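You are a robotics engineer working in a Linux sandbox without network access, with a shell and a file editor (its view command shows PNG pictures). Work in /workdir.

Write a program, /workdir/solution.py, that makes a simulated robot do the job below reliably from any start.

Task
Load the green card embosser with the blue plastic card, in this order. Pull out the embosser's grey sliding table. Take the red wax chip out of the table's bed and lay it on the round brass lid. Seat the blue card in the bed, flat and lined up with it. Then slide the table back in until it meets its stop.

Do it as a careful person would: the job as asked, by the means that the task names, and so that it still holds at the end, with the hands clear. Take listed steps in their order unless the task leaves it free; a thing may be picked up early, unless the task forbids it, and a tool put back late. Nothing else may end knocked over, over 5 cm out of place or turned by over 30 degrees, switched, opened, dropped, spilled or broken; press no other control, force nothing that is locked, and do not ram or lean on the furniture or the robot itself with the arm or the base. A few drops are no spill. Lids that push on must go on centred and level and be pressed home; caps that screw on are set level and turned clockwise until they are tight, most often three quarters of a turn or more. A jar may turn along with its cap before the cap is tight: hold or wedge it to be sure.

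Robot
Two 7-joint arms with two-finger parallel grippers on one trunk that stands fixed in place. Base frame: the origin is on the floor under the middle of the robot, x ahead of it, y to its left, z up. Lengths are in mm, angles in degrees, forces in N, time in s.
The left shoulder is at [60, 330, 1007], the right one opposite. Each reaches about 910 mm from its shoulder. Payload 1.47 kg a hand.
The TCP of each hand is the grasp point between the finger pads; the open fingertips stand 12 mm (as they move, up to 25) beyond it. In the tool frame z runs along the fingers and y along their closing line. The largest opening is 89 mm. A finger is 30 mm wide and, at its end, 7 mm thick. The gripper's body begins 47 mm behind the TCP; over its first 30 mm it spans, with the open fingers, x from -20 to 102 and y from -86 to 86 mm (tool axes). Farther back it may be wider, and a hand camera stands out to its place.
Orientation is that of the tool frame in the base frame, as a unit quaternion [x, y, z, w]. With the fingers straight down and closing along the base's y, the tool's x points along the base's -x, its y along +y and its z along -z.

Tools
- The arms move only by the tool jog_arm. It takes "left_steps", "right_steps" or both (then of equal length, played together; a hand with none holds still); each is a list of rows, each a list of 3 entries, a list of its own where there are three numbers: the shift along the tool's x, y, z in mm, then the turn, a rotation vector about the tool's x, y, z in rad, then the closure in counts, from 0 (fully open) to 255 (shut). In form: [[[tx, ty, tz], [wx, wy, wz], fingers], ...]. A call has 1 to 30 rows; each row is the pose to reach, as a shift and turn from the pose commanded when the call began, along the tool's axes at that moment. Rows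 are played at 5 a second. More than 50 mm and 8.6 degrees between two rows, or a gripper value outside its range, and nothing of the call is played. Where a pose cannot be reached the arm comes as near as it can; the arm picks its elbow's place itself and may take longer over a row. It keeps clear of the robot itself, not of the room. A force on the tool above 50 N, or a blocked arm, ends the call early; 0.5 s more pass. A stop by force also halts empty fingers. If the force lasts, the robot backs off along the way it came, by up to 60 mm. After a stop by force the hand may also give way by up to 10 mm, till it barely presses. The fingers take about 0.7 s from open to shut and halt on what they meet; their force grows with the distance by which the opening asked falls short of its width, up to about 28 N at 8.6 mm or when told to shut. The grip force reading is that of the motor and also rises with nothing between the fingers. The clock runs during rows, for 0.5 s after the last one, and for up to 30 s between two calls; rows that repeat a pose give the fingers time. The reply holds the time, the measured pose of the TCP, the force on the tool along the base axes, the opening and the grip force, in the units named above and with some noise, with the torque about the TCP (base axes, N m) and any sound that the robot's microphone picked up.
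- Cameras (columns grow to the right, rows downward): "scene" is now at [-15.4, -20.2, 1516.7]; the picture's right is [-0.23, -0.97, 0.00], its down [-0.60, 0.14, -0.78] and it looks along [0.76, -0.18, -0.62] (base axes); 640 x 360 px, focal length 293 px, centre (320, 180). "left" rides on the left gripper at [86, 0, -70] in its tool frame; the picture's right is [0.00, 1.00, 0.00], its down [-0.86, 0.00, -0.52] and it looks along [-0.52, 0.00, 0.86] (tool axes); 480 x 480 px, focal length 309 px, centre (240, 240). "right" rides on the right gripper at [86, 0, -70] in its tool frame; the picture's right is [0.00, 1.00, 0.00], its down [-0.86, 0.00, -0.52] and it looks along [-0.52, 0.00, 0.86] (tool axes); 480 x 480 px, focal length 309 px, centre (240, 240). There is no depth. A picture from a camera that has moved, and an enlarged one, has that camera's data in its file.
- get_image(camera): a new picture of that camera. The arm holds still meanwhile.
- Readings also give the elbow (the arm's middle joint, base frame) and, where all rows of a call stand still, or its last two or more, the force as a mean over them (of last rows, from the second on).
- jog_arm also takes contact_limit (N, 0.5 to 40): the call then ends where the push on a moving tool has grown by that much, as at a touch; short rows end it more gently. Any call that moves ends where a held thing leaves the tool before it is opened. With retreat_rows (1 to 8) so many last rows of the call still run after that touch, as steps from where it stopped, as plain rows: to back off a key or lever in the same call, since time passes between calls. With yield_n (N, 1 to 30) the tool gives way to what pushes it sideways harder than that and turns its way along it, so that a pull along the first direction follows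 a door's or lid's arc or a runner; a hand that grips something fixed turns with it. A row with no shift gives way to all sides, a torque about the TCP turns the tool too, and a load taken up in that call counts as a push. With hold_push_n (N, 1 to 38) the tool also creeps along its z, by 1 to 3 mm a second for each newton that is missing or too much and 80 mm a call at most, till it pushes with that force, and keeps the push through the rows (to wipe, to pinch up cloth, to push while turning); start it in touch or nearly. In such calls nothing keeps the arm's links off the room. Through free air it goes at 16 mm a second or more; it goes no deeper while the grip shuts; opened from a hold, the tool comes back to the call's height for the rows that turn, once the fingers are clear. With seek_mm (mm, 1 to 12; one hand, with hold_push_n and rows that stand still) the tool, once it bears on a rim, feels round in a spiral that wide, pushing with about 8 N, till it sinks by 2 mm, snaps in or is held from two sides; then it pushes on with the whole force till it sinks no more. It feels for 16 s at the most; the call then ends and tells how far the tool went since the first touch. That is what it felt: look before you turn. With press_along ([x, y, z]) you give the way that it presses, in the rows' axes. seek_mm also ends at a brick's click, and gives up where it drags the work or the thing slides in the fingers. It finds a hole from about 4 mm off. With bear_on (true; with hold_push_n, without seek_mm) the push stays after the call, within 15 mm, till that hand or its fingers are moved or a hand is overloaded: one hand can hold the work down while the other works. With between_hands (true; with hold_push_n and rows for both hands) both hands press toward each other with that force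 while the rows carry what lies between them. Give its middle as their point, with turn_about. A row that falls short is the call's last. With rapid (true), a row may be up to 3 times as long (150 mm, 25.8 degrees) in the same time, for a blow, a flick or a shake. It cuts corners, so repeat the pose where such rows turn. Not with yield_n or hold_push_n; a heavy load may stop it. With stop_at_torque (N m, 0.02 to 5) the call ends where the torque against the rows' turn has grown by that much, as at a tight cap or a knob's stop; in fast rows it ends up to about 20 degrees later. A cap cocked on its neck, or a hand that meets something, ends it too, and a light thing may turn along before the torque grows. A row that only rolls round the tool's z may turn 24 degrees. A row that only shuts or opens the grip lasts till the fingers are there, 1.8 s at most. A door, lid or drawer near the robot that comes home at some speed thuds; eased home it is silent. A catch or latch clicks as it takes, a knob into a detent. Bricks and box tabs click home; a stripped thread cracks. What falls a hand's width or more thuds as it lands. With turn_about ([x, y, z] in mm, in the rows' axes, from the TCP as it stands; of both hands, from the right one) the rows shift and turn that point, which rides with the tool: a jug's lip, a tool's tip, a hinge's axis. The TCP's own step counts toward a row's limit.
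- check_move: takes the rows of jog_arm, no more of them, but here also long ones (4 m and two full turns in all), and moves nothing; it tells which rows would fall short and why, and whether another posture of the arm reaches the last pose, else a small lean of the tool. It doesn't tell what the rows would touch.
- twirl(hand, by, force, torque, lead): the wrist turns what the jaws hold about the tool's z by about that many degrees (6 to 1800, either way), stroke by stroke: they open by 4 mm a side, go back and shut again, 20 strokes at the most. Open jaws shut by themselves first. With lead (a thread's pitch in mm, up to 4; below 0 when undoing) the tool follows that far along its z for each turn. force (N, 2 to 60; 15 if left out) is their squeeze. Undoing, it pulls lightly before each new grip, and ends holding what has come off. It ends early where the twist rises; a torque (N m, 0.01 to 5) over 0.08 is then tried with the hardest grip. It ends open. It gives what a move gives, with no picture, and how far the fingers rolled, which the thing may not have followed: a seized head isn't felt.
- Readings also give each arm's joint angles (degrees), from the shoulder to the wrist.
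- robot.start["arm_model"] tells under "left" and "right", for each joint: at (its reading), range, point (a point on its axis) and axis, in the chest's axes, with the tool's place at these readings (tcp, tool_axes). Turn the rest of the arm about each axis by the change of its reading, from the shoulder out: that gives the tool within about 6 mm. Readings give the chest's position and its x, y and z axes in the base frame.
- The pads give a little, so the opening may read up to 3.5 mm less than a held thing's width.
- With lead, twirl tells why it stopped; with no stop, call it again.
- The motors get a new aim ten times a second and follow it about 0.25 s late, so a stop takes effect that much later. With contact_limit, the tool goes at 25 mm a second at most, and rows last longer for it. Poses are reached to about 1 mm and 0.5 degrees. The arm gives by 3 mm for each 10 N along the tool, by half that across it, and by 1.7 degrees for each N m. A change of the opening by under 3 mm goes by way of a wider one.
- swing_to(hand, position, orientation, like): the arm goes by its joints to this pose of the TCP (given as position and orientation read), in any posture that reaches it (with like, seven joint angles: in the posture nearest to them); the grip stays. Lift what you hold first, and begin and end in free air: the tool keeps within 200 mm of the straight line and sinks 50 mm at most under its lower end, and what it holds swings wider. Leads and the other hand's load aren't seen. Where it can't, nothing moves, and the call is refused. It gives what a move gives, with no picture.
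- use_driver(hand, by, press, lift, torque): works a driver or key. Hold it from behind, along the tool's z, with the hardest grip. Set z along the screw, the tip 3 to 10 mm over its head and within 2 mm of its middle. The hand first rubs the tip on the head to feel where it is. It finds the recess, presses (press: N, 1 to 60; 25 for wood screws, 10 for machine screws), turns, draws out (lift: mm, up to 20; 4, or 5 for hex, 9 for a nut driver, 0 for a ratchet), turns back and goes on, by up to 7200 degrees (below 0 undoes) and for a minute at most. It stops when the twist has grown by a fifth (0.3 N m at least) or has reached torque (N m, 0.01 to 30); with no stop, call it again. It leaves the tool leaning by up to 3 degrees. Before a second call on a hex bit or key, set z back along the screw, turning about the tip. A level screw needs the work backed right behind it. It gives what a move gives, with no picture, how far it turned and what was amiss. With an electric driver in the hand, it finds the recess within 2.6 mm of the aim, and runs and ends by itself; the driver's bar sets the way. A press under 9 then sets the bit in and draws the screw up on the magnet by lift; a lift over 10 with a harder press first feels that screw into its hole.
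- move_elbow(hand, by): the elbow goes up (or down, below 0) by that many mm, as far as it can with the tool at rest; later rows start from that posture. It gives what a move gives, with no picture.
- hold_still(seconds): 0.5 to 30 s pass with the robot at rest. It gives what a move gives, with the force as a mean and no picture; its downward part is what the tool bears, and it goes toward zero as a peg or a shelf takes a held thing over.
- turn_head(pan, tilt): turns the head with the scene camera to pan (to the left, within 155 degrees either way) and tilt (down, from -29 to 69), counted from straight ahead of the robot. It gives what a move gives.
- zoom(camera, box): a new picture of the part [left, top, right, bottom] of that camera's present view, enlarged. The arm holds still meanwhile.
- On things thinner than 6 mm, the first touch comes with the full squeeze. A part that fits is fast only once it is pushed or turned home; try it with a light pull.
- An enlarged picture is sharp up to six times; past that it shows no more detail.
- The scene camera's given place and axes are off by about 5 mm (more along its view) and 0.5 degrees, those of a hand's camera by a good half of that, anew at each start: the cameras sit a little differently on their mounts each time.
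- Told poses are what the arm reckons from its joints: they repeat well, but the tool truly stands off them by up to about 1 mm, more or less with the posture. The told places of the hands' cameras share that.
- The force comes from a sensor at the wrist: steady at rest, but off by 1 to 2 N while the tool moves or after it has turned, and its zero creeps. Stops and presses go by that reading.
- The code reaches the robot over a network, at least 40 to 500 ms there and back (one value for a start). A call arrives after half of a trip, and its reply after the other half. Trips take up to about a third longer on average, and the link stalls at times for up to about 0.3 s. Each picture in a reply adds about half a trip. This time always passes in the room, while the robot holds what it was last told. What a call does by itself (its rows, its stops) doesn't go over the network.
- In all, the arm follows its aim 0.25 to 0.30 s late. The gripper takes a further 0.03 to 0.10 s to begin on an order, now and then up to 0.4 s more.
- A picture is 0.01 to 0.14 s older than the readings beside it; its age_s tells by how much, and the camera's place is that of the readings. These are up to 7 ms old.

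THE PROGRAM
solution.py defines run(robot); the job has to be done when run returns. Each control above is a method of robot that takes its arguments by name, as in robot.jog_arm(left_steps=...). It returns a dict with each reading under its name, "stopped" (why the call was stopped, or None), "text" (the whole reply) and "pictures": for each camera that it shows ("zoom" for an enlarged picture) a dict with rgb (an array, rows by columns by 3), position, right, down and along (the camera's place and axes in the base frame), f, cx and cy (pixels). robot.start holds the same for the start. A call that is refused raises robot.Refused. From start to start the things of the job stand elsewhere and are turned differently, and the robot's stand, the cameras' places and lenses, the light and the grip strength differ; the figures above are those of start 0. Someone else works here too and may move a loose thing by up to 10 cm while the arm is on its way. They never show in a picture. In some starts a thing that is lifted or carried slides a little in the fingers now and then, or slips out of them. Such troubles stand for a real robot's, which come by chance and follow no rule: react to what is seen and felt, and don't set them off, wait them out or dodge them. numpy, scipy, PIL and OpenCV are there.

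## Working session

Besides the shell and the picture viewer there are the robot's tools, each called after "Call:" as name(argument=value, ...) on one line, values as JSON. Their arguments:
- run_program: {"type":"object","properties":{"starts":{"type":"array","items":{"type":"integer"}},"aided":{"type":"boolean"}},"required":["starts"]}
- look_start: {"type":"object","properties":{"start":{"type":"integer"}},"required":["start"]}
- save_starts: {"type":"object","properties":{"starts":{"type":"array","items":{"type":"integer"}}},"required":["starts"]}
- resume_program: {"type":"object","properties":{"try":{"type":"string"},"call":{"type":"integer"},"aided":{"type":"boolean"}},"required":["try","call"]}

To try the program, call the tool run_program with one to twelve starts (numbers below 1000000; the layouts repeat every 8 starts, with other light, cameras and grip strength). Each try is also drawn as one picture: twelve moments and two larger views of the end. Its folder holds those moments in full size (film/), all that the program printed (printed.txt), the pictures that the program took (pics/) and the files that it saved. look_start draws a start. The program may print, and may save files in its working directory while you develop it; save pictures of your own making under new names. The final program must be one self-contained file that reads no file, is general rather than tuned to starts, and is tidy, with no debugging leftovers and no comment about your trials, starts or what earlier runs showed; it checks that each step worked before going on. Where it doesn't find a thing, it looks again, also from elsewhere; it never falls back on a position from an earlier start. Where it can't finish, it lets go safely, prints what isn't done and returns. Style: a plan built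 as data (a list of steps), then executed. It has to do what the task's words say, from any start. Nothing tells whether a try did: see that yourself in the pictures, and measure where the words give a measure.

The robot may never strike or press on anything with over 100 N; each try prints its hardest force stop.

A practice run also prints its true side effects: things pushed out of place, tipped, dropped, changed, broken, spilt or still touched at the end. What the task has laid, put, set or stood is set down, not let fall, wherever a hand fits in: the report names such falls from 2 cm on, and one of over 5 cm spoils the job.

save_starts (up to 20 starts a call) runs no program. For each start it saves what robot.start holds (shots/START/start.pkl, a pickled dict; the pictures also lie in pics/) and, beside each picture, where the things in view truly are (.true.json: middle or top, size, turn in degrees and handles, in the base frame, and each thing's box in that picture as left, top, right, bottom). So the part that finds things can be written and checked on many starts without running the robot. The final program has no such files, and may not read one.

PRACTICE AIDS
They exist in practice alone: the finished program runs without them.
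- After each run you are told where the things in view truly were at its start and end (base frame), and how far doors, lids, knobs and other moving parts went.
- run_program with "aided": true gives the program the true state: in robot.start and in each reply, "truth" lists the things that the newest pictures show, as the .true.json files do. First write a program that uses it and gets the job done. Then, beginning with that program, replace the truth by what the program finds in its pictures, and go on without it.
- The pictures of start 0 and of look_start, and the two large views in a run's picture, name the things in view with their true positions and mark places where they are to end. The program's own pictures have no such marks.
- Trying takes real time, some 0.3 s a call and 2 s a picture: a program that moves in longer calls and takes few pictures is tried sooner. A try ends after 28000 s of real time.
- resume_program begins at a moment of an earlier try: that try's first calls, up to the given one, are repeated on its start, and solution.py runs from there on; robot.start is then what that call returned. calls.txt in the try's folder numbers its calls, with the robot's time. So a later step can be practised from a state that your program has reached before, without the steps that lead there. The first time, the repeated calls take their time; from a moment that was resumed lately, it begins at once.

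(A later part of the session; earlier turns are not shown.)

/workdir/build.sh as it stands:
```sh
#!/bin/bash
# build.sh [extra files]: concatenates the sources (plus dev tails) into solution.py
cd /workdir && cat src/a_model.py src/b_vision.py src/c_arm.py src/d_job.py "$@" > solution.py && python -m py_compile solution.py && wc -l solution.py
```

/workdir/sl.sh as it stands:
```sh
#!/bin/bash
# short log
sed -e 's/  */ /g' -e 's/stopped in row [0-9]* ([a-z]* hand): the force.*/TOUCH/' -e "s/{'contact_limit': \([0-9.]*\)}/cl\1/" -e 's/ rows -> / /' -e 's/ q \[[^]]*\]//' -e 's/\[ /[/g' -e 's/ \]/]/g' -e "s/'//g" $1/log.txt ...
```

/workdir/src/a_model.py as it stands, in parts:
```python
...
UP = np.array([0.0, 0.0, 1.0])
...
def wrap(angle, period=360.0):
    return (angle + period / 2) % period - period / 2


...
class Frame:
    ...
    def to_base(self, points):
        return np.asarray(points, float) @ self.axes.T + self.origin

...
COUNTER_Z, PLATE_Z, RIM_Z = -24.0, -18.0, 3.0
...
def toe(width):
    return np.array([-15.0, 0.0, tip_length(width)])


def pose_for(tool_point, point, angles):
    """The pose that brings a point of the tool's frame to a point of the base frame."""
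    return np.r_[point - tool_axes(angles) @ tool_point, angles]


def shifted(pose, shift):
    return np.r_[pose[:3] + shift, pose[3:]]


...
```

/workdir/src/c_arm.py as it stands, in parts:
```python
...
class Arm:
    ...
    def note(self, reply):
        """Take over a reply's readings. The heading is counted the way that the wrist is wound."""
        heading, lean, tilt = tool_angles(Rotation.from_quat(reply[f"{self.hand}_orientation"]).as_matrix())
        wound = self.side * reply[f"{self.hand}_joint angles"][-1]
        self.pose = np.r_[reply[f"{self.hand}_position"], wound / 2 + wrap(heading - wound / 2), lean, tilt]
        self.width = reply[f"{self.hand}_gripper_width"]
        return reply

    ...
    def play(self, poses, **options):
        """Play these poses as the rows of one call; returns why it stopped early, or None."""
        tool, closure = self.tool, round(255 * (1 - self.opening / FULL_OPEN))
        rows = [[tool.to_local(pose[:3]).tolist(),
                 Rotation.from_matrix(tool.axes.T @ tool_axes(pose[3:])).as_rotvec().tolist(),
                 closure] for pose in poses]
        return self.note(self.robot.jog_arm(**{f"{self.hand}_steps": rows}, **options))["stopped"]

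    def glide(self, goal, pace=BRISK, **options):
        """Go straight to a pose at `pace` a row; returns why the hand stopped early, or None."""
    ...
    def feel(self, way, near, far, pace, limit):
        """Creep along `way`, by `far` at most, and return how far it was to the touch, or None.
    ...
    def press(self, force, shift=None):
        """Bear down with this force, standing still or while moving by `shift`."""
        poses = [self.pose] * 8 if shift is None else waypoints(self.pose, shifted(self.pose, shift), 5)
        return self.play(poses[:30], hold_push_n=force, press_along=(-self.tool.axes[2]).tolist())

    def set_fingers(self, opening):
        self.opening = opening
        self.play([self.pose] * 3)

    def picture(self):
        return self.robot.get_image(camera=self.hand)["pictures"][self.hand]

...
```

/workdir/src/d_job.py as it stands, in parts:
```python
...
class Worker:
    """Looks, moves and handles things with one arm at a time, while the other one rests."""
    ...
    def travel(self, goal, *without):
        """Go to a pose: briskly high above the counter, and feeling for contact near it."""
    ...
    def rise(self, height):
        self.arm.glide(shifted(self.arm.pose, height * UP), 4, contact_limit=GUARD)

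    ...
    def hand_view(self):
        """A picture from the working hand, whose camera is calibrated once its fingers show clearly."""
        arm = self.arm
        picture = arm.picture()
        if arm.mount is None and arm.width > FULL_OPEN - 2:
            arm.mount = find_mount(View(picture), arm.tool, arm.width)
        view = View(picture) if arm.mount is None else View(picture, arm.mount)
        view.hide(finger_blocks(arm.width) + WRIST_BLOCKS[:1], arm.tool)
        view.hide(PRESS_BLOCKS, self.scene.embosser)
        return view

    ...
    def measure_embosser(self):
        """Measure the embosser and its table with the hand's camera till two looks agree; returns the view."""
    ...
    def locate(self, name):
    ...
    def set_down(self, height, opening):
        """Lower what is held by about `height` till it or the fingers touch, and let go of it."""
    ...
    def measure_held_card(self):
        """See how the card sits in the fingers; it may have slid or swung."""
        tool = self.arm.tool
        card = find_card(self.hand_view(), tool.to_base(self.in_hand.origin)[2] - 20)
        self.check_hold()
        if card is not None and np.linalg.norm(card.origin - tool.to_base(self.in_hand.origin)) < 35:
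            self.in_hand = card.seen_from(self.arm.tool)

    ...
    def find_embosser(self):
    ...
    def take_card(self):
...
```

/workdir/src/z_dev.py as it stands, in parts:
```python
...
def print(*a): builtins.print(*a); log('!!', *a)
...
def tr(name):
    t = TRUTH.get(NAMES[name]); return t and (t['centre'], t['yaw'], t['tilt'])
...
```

```bash
cd /workdir && ./sl.sh runs/015_start20 200 | sed -n '/TEST/,/slide the table/p' | grep -v "route\|sight lid\|sight chip" | head -130
```

```text
** TEST card [0.4, -12.0]
 best_way (left, 7.1, 60.0, False, [[673.3 121.7 959.4 -89.9 38.4 -0.2]]) cpu 0.0
57 l 5 [652.1 -28.9 960.9 -36. 38. -0.6] w 54.0 F [-0.1, 0.0, -0.4] t 133.0 cl12.0 
58 l 3 [652.3 -28.8 960.8 -35.9 38. -0.6] w 64.0 F [0.0, 0.2, -0.2] t 134.9 
59 l 2 [652.1 -28.8 964.8 -35.9 38. -0.6] w 64.0 F [0.1, 0.1, 0.0] t 136.0 cl12.0 
60 l 3 [652. -28.9 964.7 -35.9 38. -0.6] w 48.5 F [0.0, 0.2, -0.2] t 137.6 
!! seat the card in the bed: the card is no longer between the fingers
== back off
61 l 1 [652. -28.9 964.7 -35.9 38. -0.6] w 48.5 F [0.0, 0.0, 0.1] t 138.6 cl12.0 
== find the lid, the chip and the card
 best_way (left, 0.0, 89.0, False, [[560.8 -30.4 1042.9 -0.1 36. 0.]]) cpu 0.0
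62 l 4 [582.2 -30.2 1025. -8.5 36.9 -0.1] w 48.1 F [0.1, -0.2, 0.1] t 143.1 cl12.0 
63 l 2 [560.8 -29.8 1042.7 -0.2 35.7 -0.3] w 48.5 F [0.3, -0.5, 0.4] t 144.3 
64 l 3 [560.5 -30.1 1042.6 -0.3 35.7 -0.3] w 88.7 F [0.2, -0.4, 0.2] t 146.1 
 sight card [660.9 -20.6 907.8 125.6 13.6] TRUE ([662.0, -21.0, 908.0], -54.0, 14)
== take the card
 best_way (left, 24.7, 89.0, False, [[664.4 -19.2 922.5 35.6 38. 2.7], [673.7 120.1 952.8 -0.1 51.3 -0.]]) cpu 0.9
66 l 1 [575.1 -28.5 1029.3 4.6 36.2 0.3] w 88.7 F [0.3, -0.1, 0.4] t 149.1 
67 l 5 [664.5 -19. 944.7 35.5 37.8 2.8] w 88.7 F [-0.2, -0.6, 0.7] t 155.0 cl12.0 
 drift (card, None, ([744.0, -58.0, 900.0], -66.0, 0)) cpu 0.0
 best_way (left, 0.0, 89.0, False, [[612.2 -20.5 1040.9 -0.1 36. 0.]]) cpu 0.0
69 l 5 [615.6 -20.5 1032.5 3.2 36.4 0.4] w 88.7 F [0.2, 0.6, -0.7] t 160.2 cl12.0 
70 l 1 [612.4 -20.8 1040.6 -0. 36. -0.1] w 88.7 F [0.1, 0.3, -0.8] t 161.2 
71 l 3 [612.5 -21. 1040.7 -0. 36. -0.1] w 88.7 F [0.0, 0.5, -0.7] t 162.6 
 sight card [743. -57.6 899.7 113.8 0.2] TRUE ([744.0, -58.0, 900.0], -66.0, 0)
 best_way (left, 23.8, 59.0, True, [[741. -53.1 926.6 -66.2 45. 0.], [673.7 125.3 959.6 -90.1 45.2 -0.]]) cpu 1.6
73 l 2 [627. -24.7 1028.7 -7.7 36.9 0.1] w 58.7 F [0.0, 0.5, -0.6] t 166.0 
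74 l 9 [741.4 -54.3 935.1 -66.2 45.2 -0.2] w 58.7 F [-0.5, -0.3, -0.2] t 172.8 cl12.0 
75 l 1 [741.7 -52.6 935.2 -66.2 45.1 -0.2] w 58.7 F [0.0, -0.1, 0.1] t 173.8 cl12.0 
 drift (card, [1.1 -0. -0.], ([744.0, -58.0, 900.0], -66.0, 0)) cpu 0.0
77 l 1 [741.5 -52.4 935.8 -66.2 45.3 0.3] w 58.7 F [0.1, 0.0, 0.1] t 175.2 cl12.0 
78 l 18 [741.7 -52.5 925.5 -66.1 45.4 0.2] w 58.7 F [0.2, -0.1, 1.0] t 178.7 cl2 TOUCH
79 l 8 [741.8 -52.6 925.5 -66.2 45.2 0.2] w 59.3 F [-0.3, 0.4, 4.9] t 181.1 {hold_push_n: 5} 
80 l 3 [741. -53.3 926.4 -66.3 45.2 0.] w 52.8 F [-2.6, 1.4, 6.2] t 182.7 
81 l 9 [741.6 -52.8 940.4 -66.2 45. 0.3] w 52.4 F [0.3, 0.2, 0.2] t 184.7 cl12.0 stopped in row 7 (left hand): the held thing left the tool; th 
== seat the card in the bed
 measure_held_card ([-24.9 -2.5 32.8], [746.4 -56.8 899.6], [114.1 0.2 -0.3], TRUE, ([746.0, -58.0, 900.0], -66.0, 0)) cpu 0.1
 best_way (left, 0.0, 58.0, False, [[670.8 126.1 973.5 -90.3 45.3 0.5]]) cpu 0.0
83 l 3 [691.2 -52.8 990. -66.2 45.1 0.2] w 50.0 F [0.1, 0.0, -0.1] t 189.1 cl12.0 
!! seat the card in the bed: the card is no longer between the fingers
== back off
84 l 1 [691.2 -52.9 989.8 -66.2 45.1 0.2] w 50.0 F [0.0, 0.1, 0.0] t 190.1 cl12.0 
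== find the lid, the chip and the card
 best_way (left, 0.0, 89.0, False, [[561.3 -29.7 1042.9 -0.1 36. 0.]]) cpu 0.0
85 l 7 [604.4 -36.7 1025.7 -22. 39.3 0.1] w 50.0 F [-0.1, 0.2, -0.2] t 194.7 cl12.0 
86 l 4 [562.2 -29.7 1043.6 -0.3 35.7 0.2] w 50.0 F [0.5, -0.1, -0.1] t 196.3 
87 l 3 [562.1 -31.1 1043.9 -0.3 35.7 0.2] w 88.7 F [0.1, 0.0, 0.3] t 198.1 
 sight card [744.6 -57.1 899.9 114.1 0.4] TRUE ([746.0, -58.0, 900.0], -66.0, 0)
== take the card
 best_way (left, 23.8, 59.0, True, [[742.6 -52.6 926.7 -65.9 45. 0.], [673.7 125.4 959.5 -90.1 45.4 0.1]]) cpu 1.3
89 l 2 [594.4 -34.7 1024.4 -12.4 37.4 -0.] w 58.7 F [0.0, -0.5, 0.1] t 201.8 
90 l 9 [742.6 -52.4 934.9 -65.5 44.6 0.] w 58.7 F [-0.4, -0.1, 0.2] t 209.5 cl12.0 
 drift (card, [1.6 0.2 -0.], ([746.0, -58.0, 900.0], -66.0, 0)) cpu 0.0
92 l 1 [744.3 -51.4 935.8 -66. 45.1 0.3] w 58.7 F [0.1, 0.1, 0.0] t 210.9 cl12.0 
93 l 18 [744.5 -51.3 925.4 -66. 45.2 0.2] w 58.7 F [0.1, -0.3, 1.0] t 214.6 cl2 TOUCH
94 l 8 [744.7 -51.2 925.3 -66. 45.4 0.] w 59.3 F [-0.7, 0.4, 4.8] t 217.0 {hold_push_n: 5} 
95 l 3 [744.8 -50.8 926.6 -66. 45.5 0.1] w 52.8 F [-0.5, 1.2, 5.7] t 218.6 
96 l 9 [744.4 -52.3 955.8 -65.9 45.3 0.2] w 52.4 F [0.1, 0.0, 0.0] t 221.2 cl12.0 
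== seat the card in the bed
 measure_held_card ([-14.9 -0.3 23.3], [747.3 -57.7 928.8], [114.1 -0.2 -0.3], TRUE, ([747.0, -58.0, 930.0], -66.0, 0)) cpu 0.2
 best_way (left, 0.0, 58.0, False, [[673.4 126.6 959.7 -90.1 45.6 -0.]]) cpu 0.0
98 l 2 [704.9 -51.8 967.9 -65.9 45.2 0.3] w 52.4 F [-0.3, 0.2, 0.0] t 224.2 cl12.0 
99 l 6 [682.7 79.2 961.9 -83.6 45.8 0.] w 52.8 F [-0.4, -0.2, 0.4] t 230.6 cl12.0 stopped in row 5 (left hand): the held thing left the tool; th 
!! seat the card in the bed: stopped in row 5 (left hand): the held thing left the tool; the commanded pose is now the measured one
== back off
100 l 1 [683. 78.5 962. -83.6 45.8 0.] w 50.0 F [0.0, 0.0, 0.0] t 231.5 cl12.0 
== seat the card in the bed
!! seat the card in the bed: the card is no longer between the fingers
== back off
102 l 1 [682.9 78.4 961.9 -83.6 45.8 0.] w 50.0 F [0.0, 0.1, 0.0] t 233.1 cl12.0 
== find the lid, the chip and the card
 best_way (left, 0.0, 89.0, False, [[560.4 -30.4 1042.9 -0.1 36. 0.]]) cpu 0.0
103 l 1 [652.7 78.3 961.1 -83.6 45.8 0.] w 50.0 F [-0.1, 0.2, 0.1] t 235.1 cl12.0 
104 l 10 [582.2 -4.2 1024.3 -19.8 38.3 0.1] w 50.0 F [0.5, 0.1, -0.8] t 241.1 cl12.0 
105 l 3 [560.3 -30. 1042.8 0.1 36.2 -0.1] w 50.0 F [0.7, 0.1, 0.0] t 242.7 
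106 l 3 [560.2 -30.3 1042.8 -0. 36.2 -0.1] w 88.7 F [0.9, 0.1, 0.0] t 244.5 
 sight card [680.2 65.4 926.6 97.2 3.8] TRUE ([681.0, 65.0, 927.0], -83.0, 4)
== take the card
 best_way (right, 12.2, 66.0, False, [[683.5 41.7 947.6 97.1 38. 0.6], [673.7 95.1 959.1 89.9 41.7 -0.]]) cpu 1.8
108 l 13 [410.6 370. 1168. -0.1 24.8 0.1] w 88.7 F [1.2, 0.2, -0.1] t 251.0 
109 l 1 [409.7 369.4 1167.5 0. 25. 0.1] w 88.7 F [0.2, 0.1, -0.1] t 252.0 cl12.0 
 best_way (right, 0.0, 89.0, False, [[620.7 120.4 1055.9 -0.1 36. 0.]]) cpu 0.0
110 r 16 [620. 120.2 1057.7 -0.1 35.7 0.] w 88.7 F [-0.6, -0.3, -0.4] t 256.9 
111 r 1 [620.7 120.9 1054.6 -0.1 36.3 0.] w 88.7 F [0.1, 0.3, 0.0] t 258.7 cl12.0 
112 r 3 [620.7 120.9 1054.9 -0.1 36.3 0.] w 88.7 F [0.3, -0.2, -0.4] t 260.1 
 find_mount [0.3 2.2 0.5 0. 0. -0.1] cpu 0.2
 fit_embosser [769.6 120. 923.1 -0.2 95.2 93.6] cpu 0.4
 best_way (right, 12.2, 66.0, False, [[683.5 41.7 947.6 97.1 38. 0.6], [674.4 95. 959.5 89.8 41.7 0.]]) cpu 1.4
114 r 4 [638.6 98.1 1028.5 28. 36.8 0.1] w 65.9 F [-0.3, -0.5, -0.4] t 264.4 
115 r 10 [683.1 42.1 965.6 96.8 37.9 0.4] w 65.9 F [0.3, 0.1, 0.3] t 269.1 cl12.0 
116 r 1 [684.2 41.9 963.3 97.3 37.9 0.9] w 65.9 F [-0.1, 0.2, -0.2] t 270.1 cl12.0 
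 drift (card, [1.7 0.5 -0.], ([681.0, 65.0, 927.0], -83.0, 4)) cpu 0.0
118 r 1 [684.9 41.7 964.5 97.3 38.3 0.4] w 65.9 F [0.0, 0.2, 0.1] t 271.4 cl12.0 
119 r 6 [684.8 41.9 947.4 97.3 38.3 0.4] w 65.9 F [0.0, -0.1, 0.0] t 273.5 cl4 
120 r 3 [684.8 42. 947.6 97.3 38.3 0.4] w 54.0 F [-0.1, 0.0, -0.1] t 275.6 
121 r 4 [684.8 42.2 961.4 97.3 38.3 0.4] w 54.0 F [0.1, -0.1, 0.0] t 277.2 cl12.0 
== seat the card in the bed
 measure_held_card ([6.2 0.8 31.1], [682.4 66.3 940.8], [97.6 0.3 2.5], TRUE, ([682.0, 66.0, 942.0], -82.0, 3)) cpu 0.1
 best_way (right, 7.0, 60.0, False, [[673.4 95.2 959.6 89.5 40.7 0.1]]) cpu 0.0
123 r 2 [673.7 94.4 959.9 89.4 40.5 0.1] w 54.0 F [-0.3, 0.3, -0.1] t 280.7 cl12.0 
 measure_held_card ([6.2 0.9 31.9], [674.8 119.8 939.7], [89.8 -0.1 0.4], TRUE, ([674.0, 119.0, 941.0], -90.0, 1)) cpu 0.1
 best_way (right, 6.5, 60.0, False, [[673.3 94.7 959.6 89.4 40.8 0.2]]) cpu 0.0
125 r 1 [673.4 95.9 959.8 89.6 41. 0.1] w 54.0 F [0.0, -0.2, 0.0] t 282.2 cl12.0 
126 r 1 [673.5 94.4 959.5 89.4 41. 0.1] w 54.0 F [0.1, 0.1, -0.4] t 283.2 cl12.0 
127 r 11 [673.3 94.2 950.9 89.6 41. 0.1] w 54.0 F [0.1, 0.0, 0.8] t 285.9 cl3 TOUCH
128 r 1 [673.3 94.2 950.9 89.4 41. 0.1] w 54.0 F [0.1, -0.2, 0.4] t 286.9 cl12.0 
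129 r 3 [673.2 94.1 951.7 89. 41. 0.1] w 60.0 F [0.0, 0.1, -0.1] t 288.5 
130 r 3 [673.3 94. 959.6 89. 41. 0.1] w 60.0 F [0.1, -0.2, -0.4] t 289.9 cl12.0 
 best_way (right, 0.0, 89.0, False, [[620.8 120.4 1056.2 -0.2 36. 0.]]) cpu 0.0
131 r 9 [637.2 111.8 1026.2 27.3 37.3 0.3] w 60.0 F [0.3, 0.2, 0.1] t 293.9 cl12.0 
132 r 4 [620.7 119.8 1056.6 0.1 36.4 -0.1] w 60.0 F [0.4, -0.4, -0.3] t 295.5 
133 r 3 [619.9 120.9 1056. 0.1 36.4 -0.3] w 88.7 F [0.0, 0.0, 0.0] t 297.0 
 fit_embosser [769.9 119.9 922.9 0.1 95.4 99.1] cpu 0.4
 sight card [673.1 118.9 924. 89.7 0.5] TRUE ([674.0, 119.0, 924.0], -90.0, 0)
== slide the table in to its stop
```

```bash
cd /workdir && for s in 17 21 22; do echo "#### $s"; ./sl.sh runs/015_start$s 200 | sed -n '/TEST/,/slide the table/p' | grep "sight card\|True\|held\|hold_push\|drift\|best_way.*\], \[" ; done; grep -n "hold_push" -A3 runs/0{08,09,10,13}*/log.txt | grep -o "^[^ ]* \|w [0-9.]* \|left the tool" | paste -s | sed 's/runs\//\n/g' | grep -v "^$" | paste -s | cut -c1-1500
```

```text
#### 17
 sight card [668.7 -85.8 906.9 -179.8 7.3] TRUE ([669.0, -86.0, 906.0], 0.0, 8)
 best_way (left, 35.4, 89.0, False, [[670.1 -82.4 924.4 -89.8 38. -3.7], [669.9 119.7 954.4 0. 44.3 0.]]) cpu 1.3
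 drift (card, [1.2 -0.9 -0.], ([669.0, -86.0, 906.0], 0.0, 8)) cpu 0.0
 measure_held_card ([-8.5 -0.8 16.3], [670.8 -87. 937.6], [-180. -8.3 -2.4], TRUE, ([670.0, -87.0, 938.0], 0.0, 9)) cpu 0.1
 measure_held_card ([-9.1 -0. 16.8], [675.7 119. 937.], [89.8 0.1 -0.3], TRUE, ([676.0, 119.0, 938.0], 90.0, 0)) cpu 0.1
 sight card [674.4 118.8 926. 90.1 0.6] TRUE ([674.0, 119.0, 924.0], 90.0, 0)
#### 21
 sight card False TRUE ([650.0, 29.0, 917.0], -57.0, 19)
 sight card [649.4 29.9 917.2 122.3 19.3] TRUE ([650.0, 29.0, 917.0], -57.0, 19)
 best_way (left, 12.7, 59.0, False, [[644.8 29.3 938.4 -60.5 38. 9.3], [674.1 129.1 958.5 -90.3 55. 0.]]) cpu 1.0
 drift (card, [0.5 -0.2 -0.], ([650.0, 29.0, 917.0], -57.0, 19)) cpu 0.0
 measure_held_card ([-11.6 -0.7 17.5], [649.6 29.7 941.7], [119.6 -9.4 -16.9], TRUE, ([650.0, 28.0, 941.0], -57.0, 19)) cpu 0.4
 measure_held_card ([-12.3 0. 19.3], [675.2 119.7 937.3], [90.4 0.2 0.9], TRUE, ([675.0, 119.0, 939.0], -89.0, 1)) cpu 0.1
 sight card [674.7 121.5 925.7 89.4 1.1] TRUE ([675.0, 121.0, 924.0], -90.0, 0)
#### 22
57 l 11 [648.7 70.1 962.5 -71.5 38.3 0.4] w 48.1 F [-0.6, -0.1, -1.0] t 129.7 cl12.0 stopped in row 11 (left hand): the held thing left the tool; t 
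 sight card [655.9 65.5 927.5 111.6 1.5] TRUE ([656.0, 67.0, 927.0], -68.0, 0)
 best_way (left, 22.0, 59.0, True, [[655.2 67.1 954.7 -68.4 38. 0.], [675.7 121.1 962.9 -90.1 36.5 -0.1]]) cpu 1.4
 drift (card, [-0.2 0.9 -0.], ([656.0, 67.0, 927.0], -68.0, 0)) cpu 0.0
68 l 8 [656.2 67.8 949.9 -68.5 38.4 0.3] w 59.7 F [0.4, 0.3, 5.3] t 155.2 {hold_push_n: 5} 
 measure_held_card ([-13.9 -0.4 19.3], [656.1 67.3 934.8], [112.1 1. 0.3], TRUE, ([656.0, 67.0, 935.0], -68.0, 1)) cpu 0.1
 measure_held_card ([-14.3 0.1 19.6], [675.2 120.7 937.8], [90.1 -0.1 -0.6], TRUE, ([675.0, 120.0, 939.0], -90.0, 1)) cpu 0.1
 sight card [675.8 119.4 926.6 89.4 0.7] TRUE ([675.0, 119.0, 924.0], -90.0, 0)
013_start10/log.txt:137:72 	w 0.0 		013_start10/log.txt:138:73 	w 0.0 		013_start10/log.txt-139-74 	w 0.0 		013_start10/log.txt-140-== 		013_start10/log.txt-141- 		013_start10/log.txt:157:82 	w 0.0 		013_start10/log.txt:158:83 	w 0.0 		013_start10/log.txt-159-84 	w 0.0 		013_start10/log.txt-160-== 		013_start10/log.txt-161- 		013_start10/log.txt:177:92 	w 0.0 		013_start10/log.txt:178:93 	w 0.0 		013_start10/log.txt-179-94 	w 0.0 		013_start10/log.txt-180-== 		013_start10/log.txt-181- 		013_start10/log.txt:198:103 	w 0.0 		013_start10/log.txt:199:104 	w 0.0 		013_start10/log.txt-200-105 	w 0.0 		013_start10/log.txt-201-== 		013_start10/log.txt-202- 		013_start10/log.txt:219:114 	w 0.0 		013_start10/log.txt:220:115 	w 0.0 		013_start10/log.txt-221-116 	w 0.0 		013_start10/log.txt-222-== 		013_start10/log.txt-223- 		013_start10/log.txt:241:126 	w 0.0 		013_start10/log.txt:242:127 	w 0.0 		013_start10/log.txt-243-128 	w 0.0 		013_start10/log.txt-244-== 		013_start10/log.txt-245- 		013_start10/log.txt:262:137 	w 0.0 		013_start10/log.txt:263:138 	w 0.0 		013_start10/log.txt-264-139 	w 0.0 		013_start10/log.txt-265-==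 		013_start10/log.txt-266- 		013_start10/log.txt:282:147 	w 0.0 		013_start10/log.txt:283:148 	w 0.0 		013_start10/log.txt-284-149 	w 0.0 		013_start10/log.txt-285-== 		013_start10/log.txt-286- 		013_start10/log.txt:304:159 	w 0.0 		013_start10/log.txt:305:160 	w 0.0 		013_start10/log.txt-306-161 	w 0.0 		013_start10/log.txt-307-== 		013_start10/log.txt-308- 		013_st
```

```bash
cd /workdir && python - <<'E'
p='src/c_arm.py'; s=open(p).read()
s=s.replace("""        return self.note(self.robot.jog_arm(**{f"{self.hand}_steps": rows}, **options))["stopped"]
""","""        stopped = self.note(self.robot.jog_arm(**{f"{self.hand}_steps": rows}, **options))["stopped"]
        if stopped and "left the tool" in stopped:
            self.note(self.robot.hold_still(seconds=0.7))
        return stopped
""")
s=s.replace('''        """Play these poses as the rows of one call; returns why it stopped early, or None."""''','''        """Play these poses as the rows of one call; returns why it stopped early, or None.

        Where a thing slips out, the fingers get time to close, so that their width shows it.
        """''')
open(p,'w').write(s)
E
cat > src/z_exp.py <<'E'
SET = [(4,5,45),(2.5,5,45),(6,5,45),(4,14,45),(4,5,30),(2.5,14,45),(9,14,45),(4,5,15),(4,5,0)] * 2
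def exp(w):
    s = w.scene; w.arm = arm = w.arms[0]; w.measure_embosser(); w.locate('lid'); w.locate('card'); w.take_card(); w.measure_held_card()
    spot = s.embosser.to_base((-150, 0, COUNTER_Z))
    w.travel(pose_for(toe(54), spot + 34 * UP, [-60, 38, 0])); w.set_down(34, 62)
    for sq, force, lean in SET:
        w.locate('card'); c = s.things['card']
        g = pose_for(toe(54), c.origin + 0.7 * UP, [wrap(c.yaw + 50, 180) - 50, lean, 0])
        arm.opening = 60; w.travel(shifted(g, 10 * UP), 'card')
        arm.feel(-UP, 8, 18, 1.0, 2); arm.press(force)
        arm.set_fingers(54 - sq); w0 = arm.width; p = shifted(arm.pose, 14 * UP); out = 'held'
        for k, q in enumerate((p, p + [0, 50, 0, -10, 0, 0], p + [0, -40, 0, 10, 0, 0], p + [0, 50, 0, -10, 0, 0], np.r_[pose_for(toe(54), spot, p[3:])[:2], p[2:]])):
            st = arm.glide(q, 4 if k == 0 else 35, contact_limit=12)
            if st or arm.width < arm.opening + 0.6: out = f'lost {k}'; break
        print(sq, force, lean, w0, arm.width, out)
        if out == 'held': arm.feel(-UP, 10, 18, 1.5, 3); w.rise(1)
        arm.set_fingers(62); w.rise(14)
def _run(robot):
    w = Worker(robot); w.find_embosser(); exp(w)
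E
./build.sh src/z_dev.py src/z_exp.py
```

```text
1502 solution.py
```

Call:
run_program(starts=[17,22], aided=true)

```text
start 17: the program ran to its end; ended at 50 s after 29 calls; force stops 0; side effects: none; picture: runs/016_start17/film.png
truly, at the start (base frame, mm): card embosser table middle [765.0, 120.0, 917.0], slid to 0.0 (shut 0.0, open 95.0); dye chip middle [770.0, 120.0, 930.0], turned 0.0 degrees; brass lid middle [610.0, -30.0, 905.0], turned 0.0 degrees; prepaid gift card middle [660.0, -130.0, 924.0], turned 0.0 degrees; card embosser bed top [770.0, 120.0, 924.0], turned -90.0 degrees; blank gift card middle [620.0, 360.0, 900.0], turned -86.0 degrees; card embosser lever middle [769.0, 78.0, 1154.0], turned to -0.0 degrees (shut 0.0, open 60.0)
truly, at the end (base frame, mm): card embosser table middle [765.0, 120.0, 917.0], slid to 0.0 (shut 0.0, open 95.0); dye chip middle [770.0, 120.0, 930.0], turned 0.0 degrees; brass lid middle [610.0, -30.0, 905.0], turned 0.0 degrees; prepaid gift card middle [672.0, -129.0, 924.0], turned 1.0 degrees; card embosser bed top [770.0, 120.0, 924.0], turned -90.0 degrees; cork stopper middle [660.0, -130.0, 912.0], turned 0.0 degrees; jar labeller chuck middle [720.0, -350.0, 957.0], turned to 0.0 degrees (shut 0.0, open 360.0); jar labeller wheel middle [795.0, -350.0, 1000.0], turned to -0.0 degrees (shut 0.0, open 360.0); card embosser ram middle [770.0, 120.0, 1003.0], slid to 0.0 (shut 0.0, open 35.0); card cupboard drawer middle [686.0, 87.0, 770.0], slid to 0.0 (shut 0.0, open 234.0); card embosser lever middle [769.0, 78.0, 1154.0], turned to -0.0 degrees (shut 0.0, open 60.0); jar labeller roller middle [841.0, -350.0, 1021.0], slid to 0.0 (shut 0.0, open 30.0); jar labeller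 crank middle [686.0, -478.0, 978.0], turned to 0.0 degrees (shut 0.0, open 360.0); jar label roll middle [840.0, -478.0, 972.0], turned 0.0 degrees
truly, parts that move: card embosser table slides from 0 (shut) to 95 (open) mm: 0 at the start, 0 to 0 on the way, 0 at the end; card embosser lever turns from 0 (shut) to 60 (open) degrees: -0 at the start, -0 to -0 on the way, -0 at the end; foil press lever turns from 0 (shut) to 60 (open) degrees: -0 at the start, -0 to -0 on the way, -0 at the end; jar labeller crank turns from 0 (shut) to 360 (open) degrees: 0 at the start, 0 to 0 on the way, 0 at the end; jar labeller chuck turns from 0 (shut) to 360 (open) degrees: 0 at the start, 0 to 0 on the way, 0 at the end; jar labeller wheel turns from 0 (shut) to 360 (open) degrees: -0 at the start, -0 to -0 on the way, -0 at the end; jar labeller fork slides from 0 (shut) to 8 (open) mm: -0 at the start, -0 to -0 on the way, -0 at the end; foil press power switch turns from -22 (shut) to 22 (open) degrees: -22 at the start, -22 to -22 on the way, -22 at the end
Traceback (most recent call last):
  File "solution.py", line 1481, in run
    try: _run(Spy(robot))
         ~~~~^^^^^^^^^^^^
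  File "solution.py", line 1502, in _run
    w = Worker(robot); w.find_embosser(); exp(w)
                                          ~~~^^^
  File "solution.py", line 1486, in exp
    s = w.scene; w.arm = arm = w.arms[0]; w.measure_embosser(); w.locate('lid'); w.locate('card'); w.take_card(); w.measure_held_card()
                                                                                                                  ~~~~~~~~~~~~~~~~~~~^^
  File "solution.py", line 1465, in g
    t = time.process_time(); r = f(*a, **k)
                                 ~^^^^^^^^^
  File "solution.py", line 1241, in measure_held_card
    card = find_card(self.hand_view(), tool.to_base(self.in_hand.origin)[2] - 20)
                                                    ^^^^^^^^^^^^^^^^^^^
AttributeError: 'NoneType' object has no attribute 'origin'

start 22: the program ran to its end; ended at 46 s after 27 calls; force stops 0; side effects: none; picture: runs/016_start22/film.png
truly, at the start (base frame, mm): card embosser table middle [765.0, 120.0, 917.0], slid to 0.0 (shut 0.0, open 95.0); dye chip middle [770.0, 120.0, 930.0], turned 0.0 degrees; brass lid middle [610.0, -30.0, 905.0], turned 0.0 degrees; prepaid gift card middle [660.0, -130.0, 924.0], turned 0.0 degrees; card embosser bed top [770.0, 120.0, 924.0], turned -90.0 degrees; cork stopper middle [660.0, -130.0, 912.0], turned 0.0 degrees; blank gift card middle [620.0, 360.0, 900.0], turned -86.0 degrees; card embosser lever middle [769.0, 78.0, 1154.0], turned to -0.0 degrees (shut 0.0, open 60.0)
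truly, at the end (base frame, mm): card embosser table middle [765.0, 120.0, 917.0], slid to 0.0 (shut 0.0, open 95.0); dye chip middle [770.0, 120.0, 930.0], turned 0.0 degrees; brass lid middle [610.0, -30.0, 905.0], turned 0.0 degrees; prepaid gift card middle [704.0, -127.0, 914.0], turned 2.0 degrees; card embosser bed top [770.0, 120.0, 924.0], turned -90.0 degrees; cork stopper middle [660.0, -130.0, 912.0], turned 0.0 degrees; jar labeller chuck middle [720.0, -350.0, 957.0], turned to 0.0 degrees (shut 0.0, open 360.0); jar labeller wheel middle [795.0, -350.0, 1000.0], turned to -0.0 degrees (shut 0.0, open 360.0); card embosser ram middle [770.0, 120.0, 1003.0], slid to 0.0 (shut 0.0, open 35.0); card cupboard drawer middle [686.0, 87.0, 770.0], slid to 0.0 (shut 0.0, open 234.0); card embosser lever middle [769.0, 78.0, 1154.0], turned to -0.0 degrees (shut 0.0, open 60.0); jar labeller roller middle [841.0, -350.0, 1021.0], slid to 0.0 (shut 0.0, open 30.0); jar labeller crank middle [686.0, -478.0, 978.0], turned to 0.0 degrees (shut 0.0, open 360.0); jar label roll middle [840.0, -478.0, 972.0], turned 0.0 degrees
truly, parts that move: card embosser table slides from 0 (shut) to 95 (open) mm: 0 at the start, 0 to 0 on the way, 0 at the end; card embosser lever turns from 0 (shut) to 60 (open) degrees: -0 at the start, -0 to -0 on the way, -0 at the end; foil press lever turns from 0 (shut) to 60 (open) degrees: -0 at the start, -0 to -0 on the way, -0 at the end; jar labeller crank turns from 0 (shut) to 360 (open) degrees: 0 at the start, 0 to 0 on the way, 0 at the end; jar labeller chuck turns from 0 (shut) to 360 (open) degrees: 0 at the start, 0 to 0 on the way, 0 at the end; jar labeller wheel turns from 0 (shut) to 360 (open) degrees: -0 at the start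, -0 to -0 on the way, -0 at the end; foil press power switch turns from -22 (shut) to 22 (open) degrees: -22 at the start, -22 to -22 on the way, -22 at the end; card embosser ram slides from 0 (shut) to 35 (open) mm: 0 at the start, 0 to 0 on the way, 0 at the end
Traceback (most recent call last):
  File "solution.py", line 1481, in run
    try: _run(Spy(robot))
         ~~~~^^^^^^^^^^^^
  File "solution.py", line 1502, in _run
    w = Worker(robot); w.find_embosser(); exp(w)
                                          ~~~^^^
  File "solution.py", line 1486, in exp
    s = w.scene; w.arm = arm = w.arms[0]; w.measure_embosser(); w.locate('lid'); w.locate('card'); w.take_card(); w.measure_held_card()
                                                                                                                  ~~~~~~~~~~~~~~~~~~~^^
  File "solution.py", line 1465, in g
    t = time.process_time(); r = f(*a, **k)
                                 ~^^^^^^^^^
  File "solution.py", line 1241, in measure_held_card
    card = find_card(self.hand_view(), tool.to_base(self.in_hand.origin)[2] - 20)
                                                    ^^^^^^^^^^^^^^^^^^^
AttributeError: 'NoneType' object has no attribute 'origin'
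```

```bash
cd /workdir && sed -i "s/w.take_card(); w.measure_held_card()/s.slide = 95; w.take_card(); s.slide = 0; w.measure_held_card()/" src/z_exp.py && ./build.sh src/z_dev.py src/z_exp.py
```

```text
1502 solution.py
```

Call:
run_program(starts=[17,22], aided=true)

```text
start 17: the program ran to its end; ended at 708 s after 316 calls; force stops 0; side effects: none; picture: runs/017_start17/film.png
truly, at the start (base frame, mm): card embosser table middle [765.0, 120.0, 917.0], slid to 0.0 (shut 0.0, open 95.0); dye chip middle [770.0, 120.0, 930.0], turned 0.0 degrees; brass lid middle [610.0, -30.0, 905.0], turned 0.0 degrees; prepaid gift card middle [660.0, -130.0, 924.0], turned 0.0 degrees; card embosser bed top [770.0, 120.0, 924.0], turned -90.0 degrees; blank gift card middle [620.0, 360.0, 900.0], turned -86.0 degrees; card embosser lever middle [769.0, 78.0, 1154.0], turned to -0.0 degrees (shut 0.0, open 60.0)
truly, at the end (base frame, mm): card embosser table middle [765.0, 120.0, 917.0], slid to 0.0 (shut 0.0, open 95.0); dye chip middle [770.0, 120.0, 930.0], turned 0.0 degrees; brass lid middle [610.0, -30.0, 905.0], turned 0.0 degrees; prepaid gift card middle [621.0, 119.0, 900.0], turned -60.0 degrees; card embosser bed top [770.0, 120.0, 924.0], turned -90.0 degrees; card embosser ram middle [770.0, 120.0, 1003.0], slid to 0.0 (shut 0.0, open 35.0); card cupboard drawer middle [686.0, 87.0, 770.0], slid to 0.0 (shut 0.0, open 234.0); cork stopper middle [660.0, -130.0, 912.0], turned 0.0 degrees; blank gift card middle [620.0, 360.0, 900.0], turned -86.0 degrees; card embosser lever middle [769.0, 78.0, 1154.0], turned to -0.0 degrees (shut 0.0, open 60.0); blank gift card middle [710.0, 360.0, 900.0], turned -86.0 degrees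; blank gift card middle [800.0, 360.0, 900.0], turned -86.0 degrees; jar labeller crank middle [686.0, -478.0, 978.0], turned to 0.0 degrees (shut 0.0, open 360.0); jar labeller chuck middle [720.0, -350.0, 957.0], turned to 0.0 degrees (shut 0.0, open 360.0); foil press power switch middle [716.0, 508.0, 936.0], turned to -22.0 degrees (shut -22.0, open 22.0); jar labeller wheel middle [795.0, -350.0, 1000.0], turned to -0.0 degrees (shut 0.0, open 360.0)
truly, parts that move: card embosser table slides from 0 (shut) to 95 (open) mm: 0 at the start, 0 to 0 on the way, 0 at the end; card embosser lever turns from 0 (shut) to 60 (open) degrees: -0 at the start, -0 to -0 on the way, -0 at the end; foil press lever turns from 0 (shut) to 60 (open) degrees: -0 at the start, -0 to -0 on the way, -0 at the end; jar labeller crank turns from 0 (shut) to 360 (open) degrees: 0 at the start, 0 to 0 on the way, 0 at the end; jar labeller chuck turns from 0 (shut) to 360 (open) degrees: 0 at the start, 0 to 0 on the way, 0 at the end; jar labeller wheel turns from 0 (shut) to 360 (open) degrees: -0 at the start, -0 to -0 on the way, -0 at the end; jar labeller fork slides from 0 (shut) to 8 (open) mm: -0 at the start, -0 to -0 on the way, -0 at the end; foil press power switch turns from -22 (shut) to 22 (open) degrees: -22 at the start, -22 to -22 on the way, -22 at the end
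4 5 45 52.0 49.9 lost 0
2.5 5 45 53.1 53.1 held
6 5 45 46.7 48.3 lost 0
4 14 45 52.8 51.5 held
4 5 30 52.5 52.0 held
2.5 14 45 53.6 53.1 held
9 14 45 44.0 44.0 lost 0
4 5 15 52.5 52.0 held
4 5 0 51.2 49.9 lost 0
4 5 45 52.5 49.3 lost 3
2.5 5 45 53.1 53.1 held
6 5 45 48.0 48.0 lost 0
4 14 45 52.8 49.3 lost 0
4 5 30 52.5 49.3 lost 1
2.5 14 45 54.1 53.1 held
9 14 45 44.0 44.5 lost 0
4 5 15 52.5 52.5 held
4 5 0 49.9 49.9 lost 0

start 22: the program ran to its end; ended at 582 s after 283 calls; force stops 0; side effects: none; picture: runs/017_start22/film.png
truly, at the start (base frame, mm): card embosser table middle [765.0, 120.0, 917.0], slid to 0.0 (shut 0.0, open 95.0); dye chip middle [770.0, 120.0, 930.0], turned 0.0 degrees; brass lid middle [610.0, -30.0, 905.0], turned 0.0 degrees; prepaid gift card middle [660.0, -130.0, 924.0], turned 0.0 degrees; card embosser bed top [770.0, 120.0, 924.0], turned -90.0 degrees; cork stopper middle [660.0, -130.0, 912.0], turned 0.0 degrees; blank gift card middle [620.0, 360.0, 900.0], turned -86.0 degrees; card embosser lever middle [769.0, 78.0, 1154.0], turned to -0.0 degrees (shut 0.0, open 60.0)
truly, at the end (base frame, mm): card embosser table middle [765.0, 120.0, 917.0], slid to -0.0 (shut 0.0, open 95.0); dye chip middle [770.0, 120.0, 930.0], turned 0.0 degrees; brass lid middle [610.0, -30.0, 905.0], turned 0.0 degrees; prepaid gift card middle [650.0, 217.0, 900.0], turned -80.0 degrees; card embosser bed top [770.0, 120.0, 924.0], turned -90.0 degrees; card embosser ram middle [770.0, 120.0, 1003.0], slid to 0.0 (shut 0.0, open 35.0); blank gift card middle [620.0, 360.0, 900.0], turned -86.0 degrees; blank gift card middle [710.0, 360.0, 900.0], turned -86.0 degrees; card cupboard drawer middle [686.0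, 87.0, 770.0], slid to 0.0 (shut 0.0, open 234.0); blank gift card middle [800.0, 360.0, 900.0], turned -86.0 degrees; card embosser lever middle [769.0, 78.0, 1154.0], turned to -0.0 degrees (shut 0.0, open 60.0); foil press power switch middle [716.0, 508.0, 936.0], turned to -22.0 degrees (shut -22.0, open 22.0); cork stopper middle [660.0, -130.0, 912.0], turned 0.0 degrees; jar labeller crank middle [686.0, -478.0, 978.0], turned to 0.0 degrees (shut 0.0, open 360.0); jar labeller chuck middle [720.0, -350.0, 957.0], turned to 0.0 degrees (shut 0.0, open 360.0); foil press plug middle [913.0, 510.0, 970.0], turned -90.0 degrees
truly, parts that move: card embosser table slides from 0 (shut) to 95 (open) mm: 0 at the start, 0 to 0 on the way, -0 at the end; card embosser lever turns from 0 (shut) to 60 (open) degrees: -0 at the start, -0 to -0 on the way, -0 at the end; foil press lever turns from 0 (shut) to 60 (open) degrees: -0 at the start, -0 to -0 on the way, -0 at the end; jar labeller crank turns from 0 (shut) to 360 (open) degrees: 0 at the start, 0 to 0 on the way, 0 at the end; jar labeller chuck turns from 0 (shut) to 360 (open) degrees: 0 at the start, 0 to 0 on the way, 0 at the end; jar labeller wheel turns from 0 (shut) to 360 (open) degrees: -0 at the start, -0 to -0 on the way, -0 at the end; foil press power switch turns from -22 (shut) to 22 (open) degrees: -22 at the start, -22 to -22 on the way, -22 at the end; card embosser ram slides from 0 (shut) to 35 (open) mm: 0 at the start, 0 to 0 on the way, 0 at the end
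4 5 45 52.5 49.9 lost 1
2.5 5 45 53.1 51.3 lost 3
6 5 45 46.7 48.4 lost 0
4 14 45 53.1 49.9 lost 0
4 5 30 51.9 49.6 lost 0
2.5 14 45 53.6 53.1 held
9 14 45 45.2 44.7 lost 0
4 5 15 52.5 48.7 lost 0
4 5 0 49.6 49.6 lost 0
4 5 45 52.5 49.6 lost 0
2.5 5 45 52.8 51.9 lost 2
6 5 45 48.4 47.6 lost 0
4 14 45 53.1 50.5 lost 0
4 5 30 52.5 49.6 lost 0
2.5 14 45 53.6 50.8 lost 1
9 14 45 44.7 44.4 lost 0
4 5 15 51.9 50.5 lost 0
4 5 0 48.7 49.6 lost 0
```

```bash
cd /workdir && python - <<'E'
p='src/z_exp.py'; s=open(p).read()
s=s.replace(s.split('\n')[0],"SET = [(1,5,45),(1.5,5,45),(2,5,45),(1,14,45),(1.5,14,45),(2,14,45),(1.5,10,30),(1.5,22,45)] * 2")
s=s.replace("if st or arm.width < arm.opening + 0.6:","if st:")
s=s.replace("        print(sq,","        arm.picture()\n        if out == 'held' and tr('card')[0][2] < 905: out = 'never'\n        print(tr('card')[2], sq,")
open(p,'w').write(s)
E
./build.sh src/z_dev.py src/z_exp.py
```

```text
1504 solution.py
```

Call:
run_program(starts=[22], aided=true)

```text
start 22: the program ran to its end; ended at 683 s after 317 calls; force stops 0; side effects: none; picture: runs/018_start22/film.png
truly, at the start (base frame, mm): card embosser table middle [765.0, 120.0, 917.0], slid to 0.0 (shut 0.0, open 95.0); dye chip middle [770.0, 120.0, 930.0], turned 0.0 degrees; brass lid middle [610.0, -30.0, 905.0], turned 0.0 degrees; prepaid gift card middle [660.0, -130.0, 924.0], turned 0.0 degrees; card embosser bed top [770.0, 120.0, 924.0], turned -90.0 degrees; cork stopper middle [660.0, -130.0, 912.0], turned 0.0 degrees; blank gift card middle [620.0, 360.0, 900.0], turned -86.0 degrees; card embosser lever middle [769.0, 78.0, 1154.0], turned to -0.0 degrees (shut 0.0, open 60.0)
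truly, at the end (base frame, mm): card embosser table middle [765.0, 120.0, 917.0], slid to 0.0 (shut 0.0, open 95.0); dye chip middle [770.0, 120.0, 930.0], turned 0.0 degrees; brass lid middle [610.0, -30.0, 905.0], turned 0.0 degrees; prepaid gift card middle [622.0, 120.0, 900.0], turned -63.0 degrees; card embosser bed top [770.0, 120.0, 924.0], turned -90.0 degrees; card embosser ram middle [770.0, 120.0, 1003.0], slid to 0.0 (shut 0.0, open 35.0); card cupboard drawer middle [686.0, 87.0, 770.0], slid to 0.0 (shut 0.0, open 234.0); blank gift card middle [620.0, 360.0, 900.0], turned -86.0 degrees; blank gift card middle [710.0, 360.0, 900.0], turned -86.0 degrees; cork stopper middle [660.0, -130.0, 912.0], turned 0.0 degrees; card embosser lever middle [769.0, 78.0, 1154.0], turned to -0.0 degrees (shut 0.0, open 60.0); blank gift card middle [800.0, 360.0, 900.0], turned -86.0 degrees; jar labeller crank middle [686.0, -478.0, 978.0], turned to 0.0 degrees (shut 0.0, open 360.0); jar labeller chuck middle [720.0, -350.0, 957.0], turned to 0.0 degrees (shut 0.0, open 360.0); foil press power switch middle [716.0, 508.0, 936.0], turned to -22.0 degrees (shut -22.0, open 22.0); jar labeller wheel middle [795.0, -350.0, 1000.0], turned to -0.0 degrees (shut 0.0, open 360.0)
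truly, parts that move: card embosser table slides from 0 (shut) to 95 (open) mm: 0 at the start, 0 to 0 on the way, 0 at the end; card embosser lever turns from 0 (shut) to 60 (open) degrees: -0 at the start, -0 to -0 on the way, -0 at the end; foil press lever turns from 0 (shut) to 60 (open) degrees: -0 at the start, -0 to -0 on the way, -0 at the end; jar labeller crank turns from 0 (shut) to 360 (open) degrees: 0 at the start, 0 to 0 on the way, 0 at the end; jar labeller chuck turns from 0 (shut) to 360 (open) degrees: 0 at the start, 0 to 0 on the way, 0 at the end; jar labeller wheel turns from 0 (shut) to 360 (open) degrees: -0 at the start, -0 to -0 on the way, -0 at the end; foil press power switch turns from -22 (shut) to 22 (open) degrees: -22 at the start, -22 to -22 on the way, -22 at the end; card embosser ram slides from 0 (shut) to 35 (open) mm: 0 at the start, 0 to 0 on the way, 0 at the end
0 1 5 45 53.6 53.1 never
0 1.5 5 45 53.6 53.1 held
0 2 5 45 51.6 51.6 never
0 1 14 45 52.8 52.8 never
0 1.5 14 45 53.1 51.6 lost 0
1 2 14 45 53.6 53.1 held
0 1.5 10 30 52.8 52.5 never
0 1.5 22 45 53.9 51.6 lost 3
0 1 5 45 53.6 53.6 held
0 1.5 5 45 52.5 52.5 never
0 2 5 45 53.6 53.1 held
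0 1 14 45 53.1 53.6 held
0 1.5 14 45 53.6 51.6 lost 1
1 2 14 45 53.6 53.1 held
0 1.5 10 30 53.6 51.9 lost 0
0 1.5 22 45 53.9 53.1 held
```

```bash
cd /workdir && python - <<'E'
p='src/z_exp.py'; s=open(p).read()
s=s.replace(s.split('\n')[0],"SET = [(2.3,14,45),(2.3,14,30),(2.3,14,15),(2.3,22,45),(2.3,14,55)] * 4")
open(p,'w').write(s)
E
./build.sh src/z_dev.py src/z_exp.py
```

```text
1504 solution.py
```

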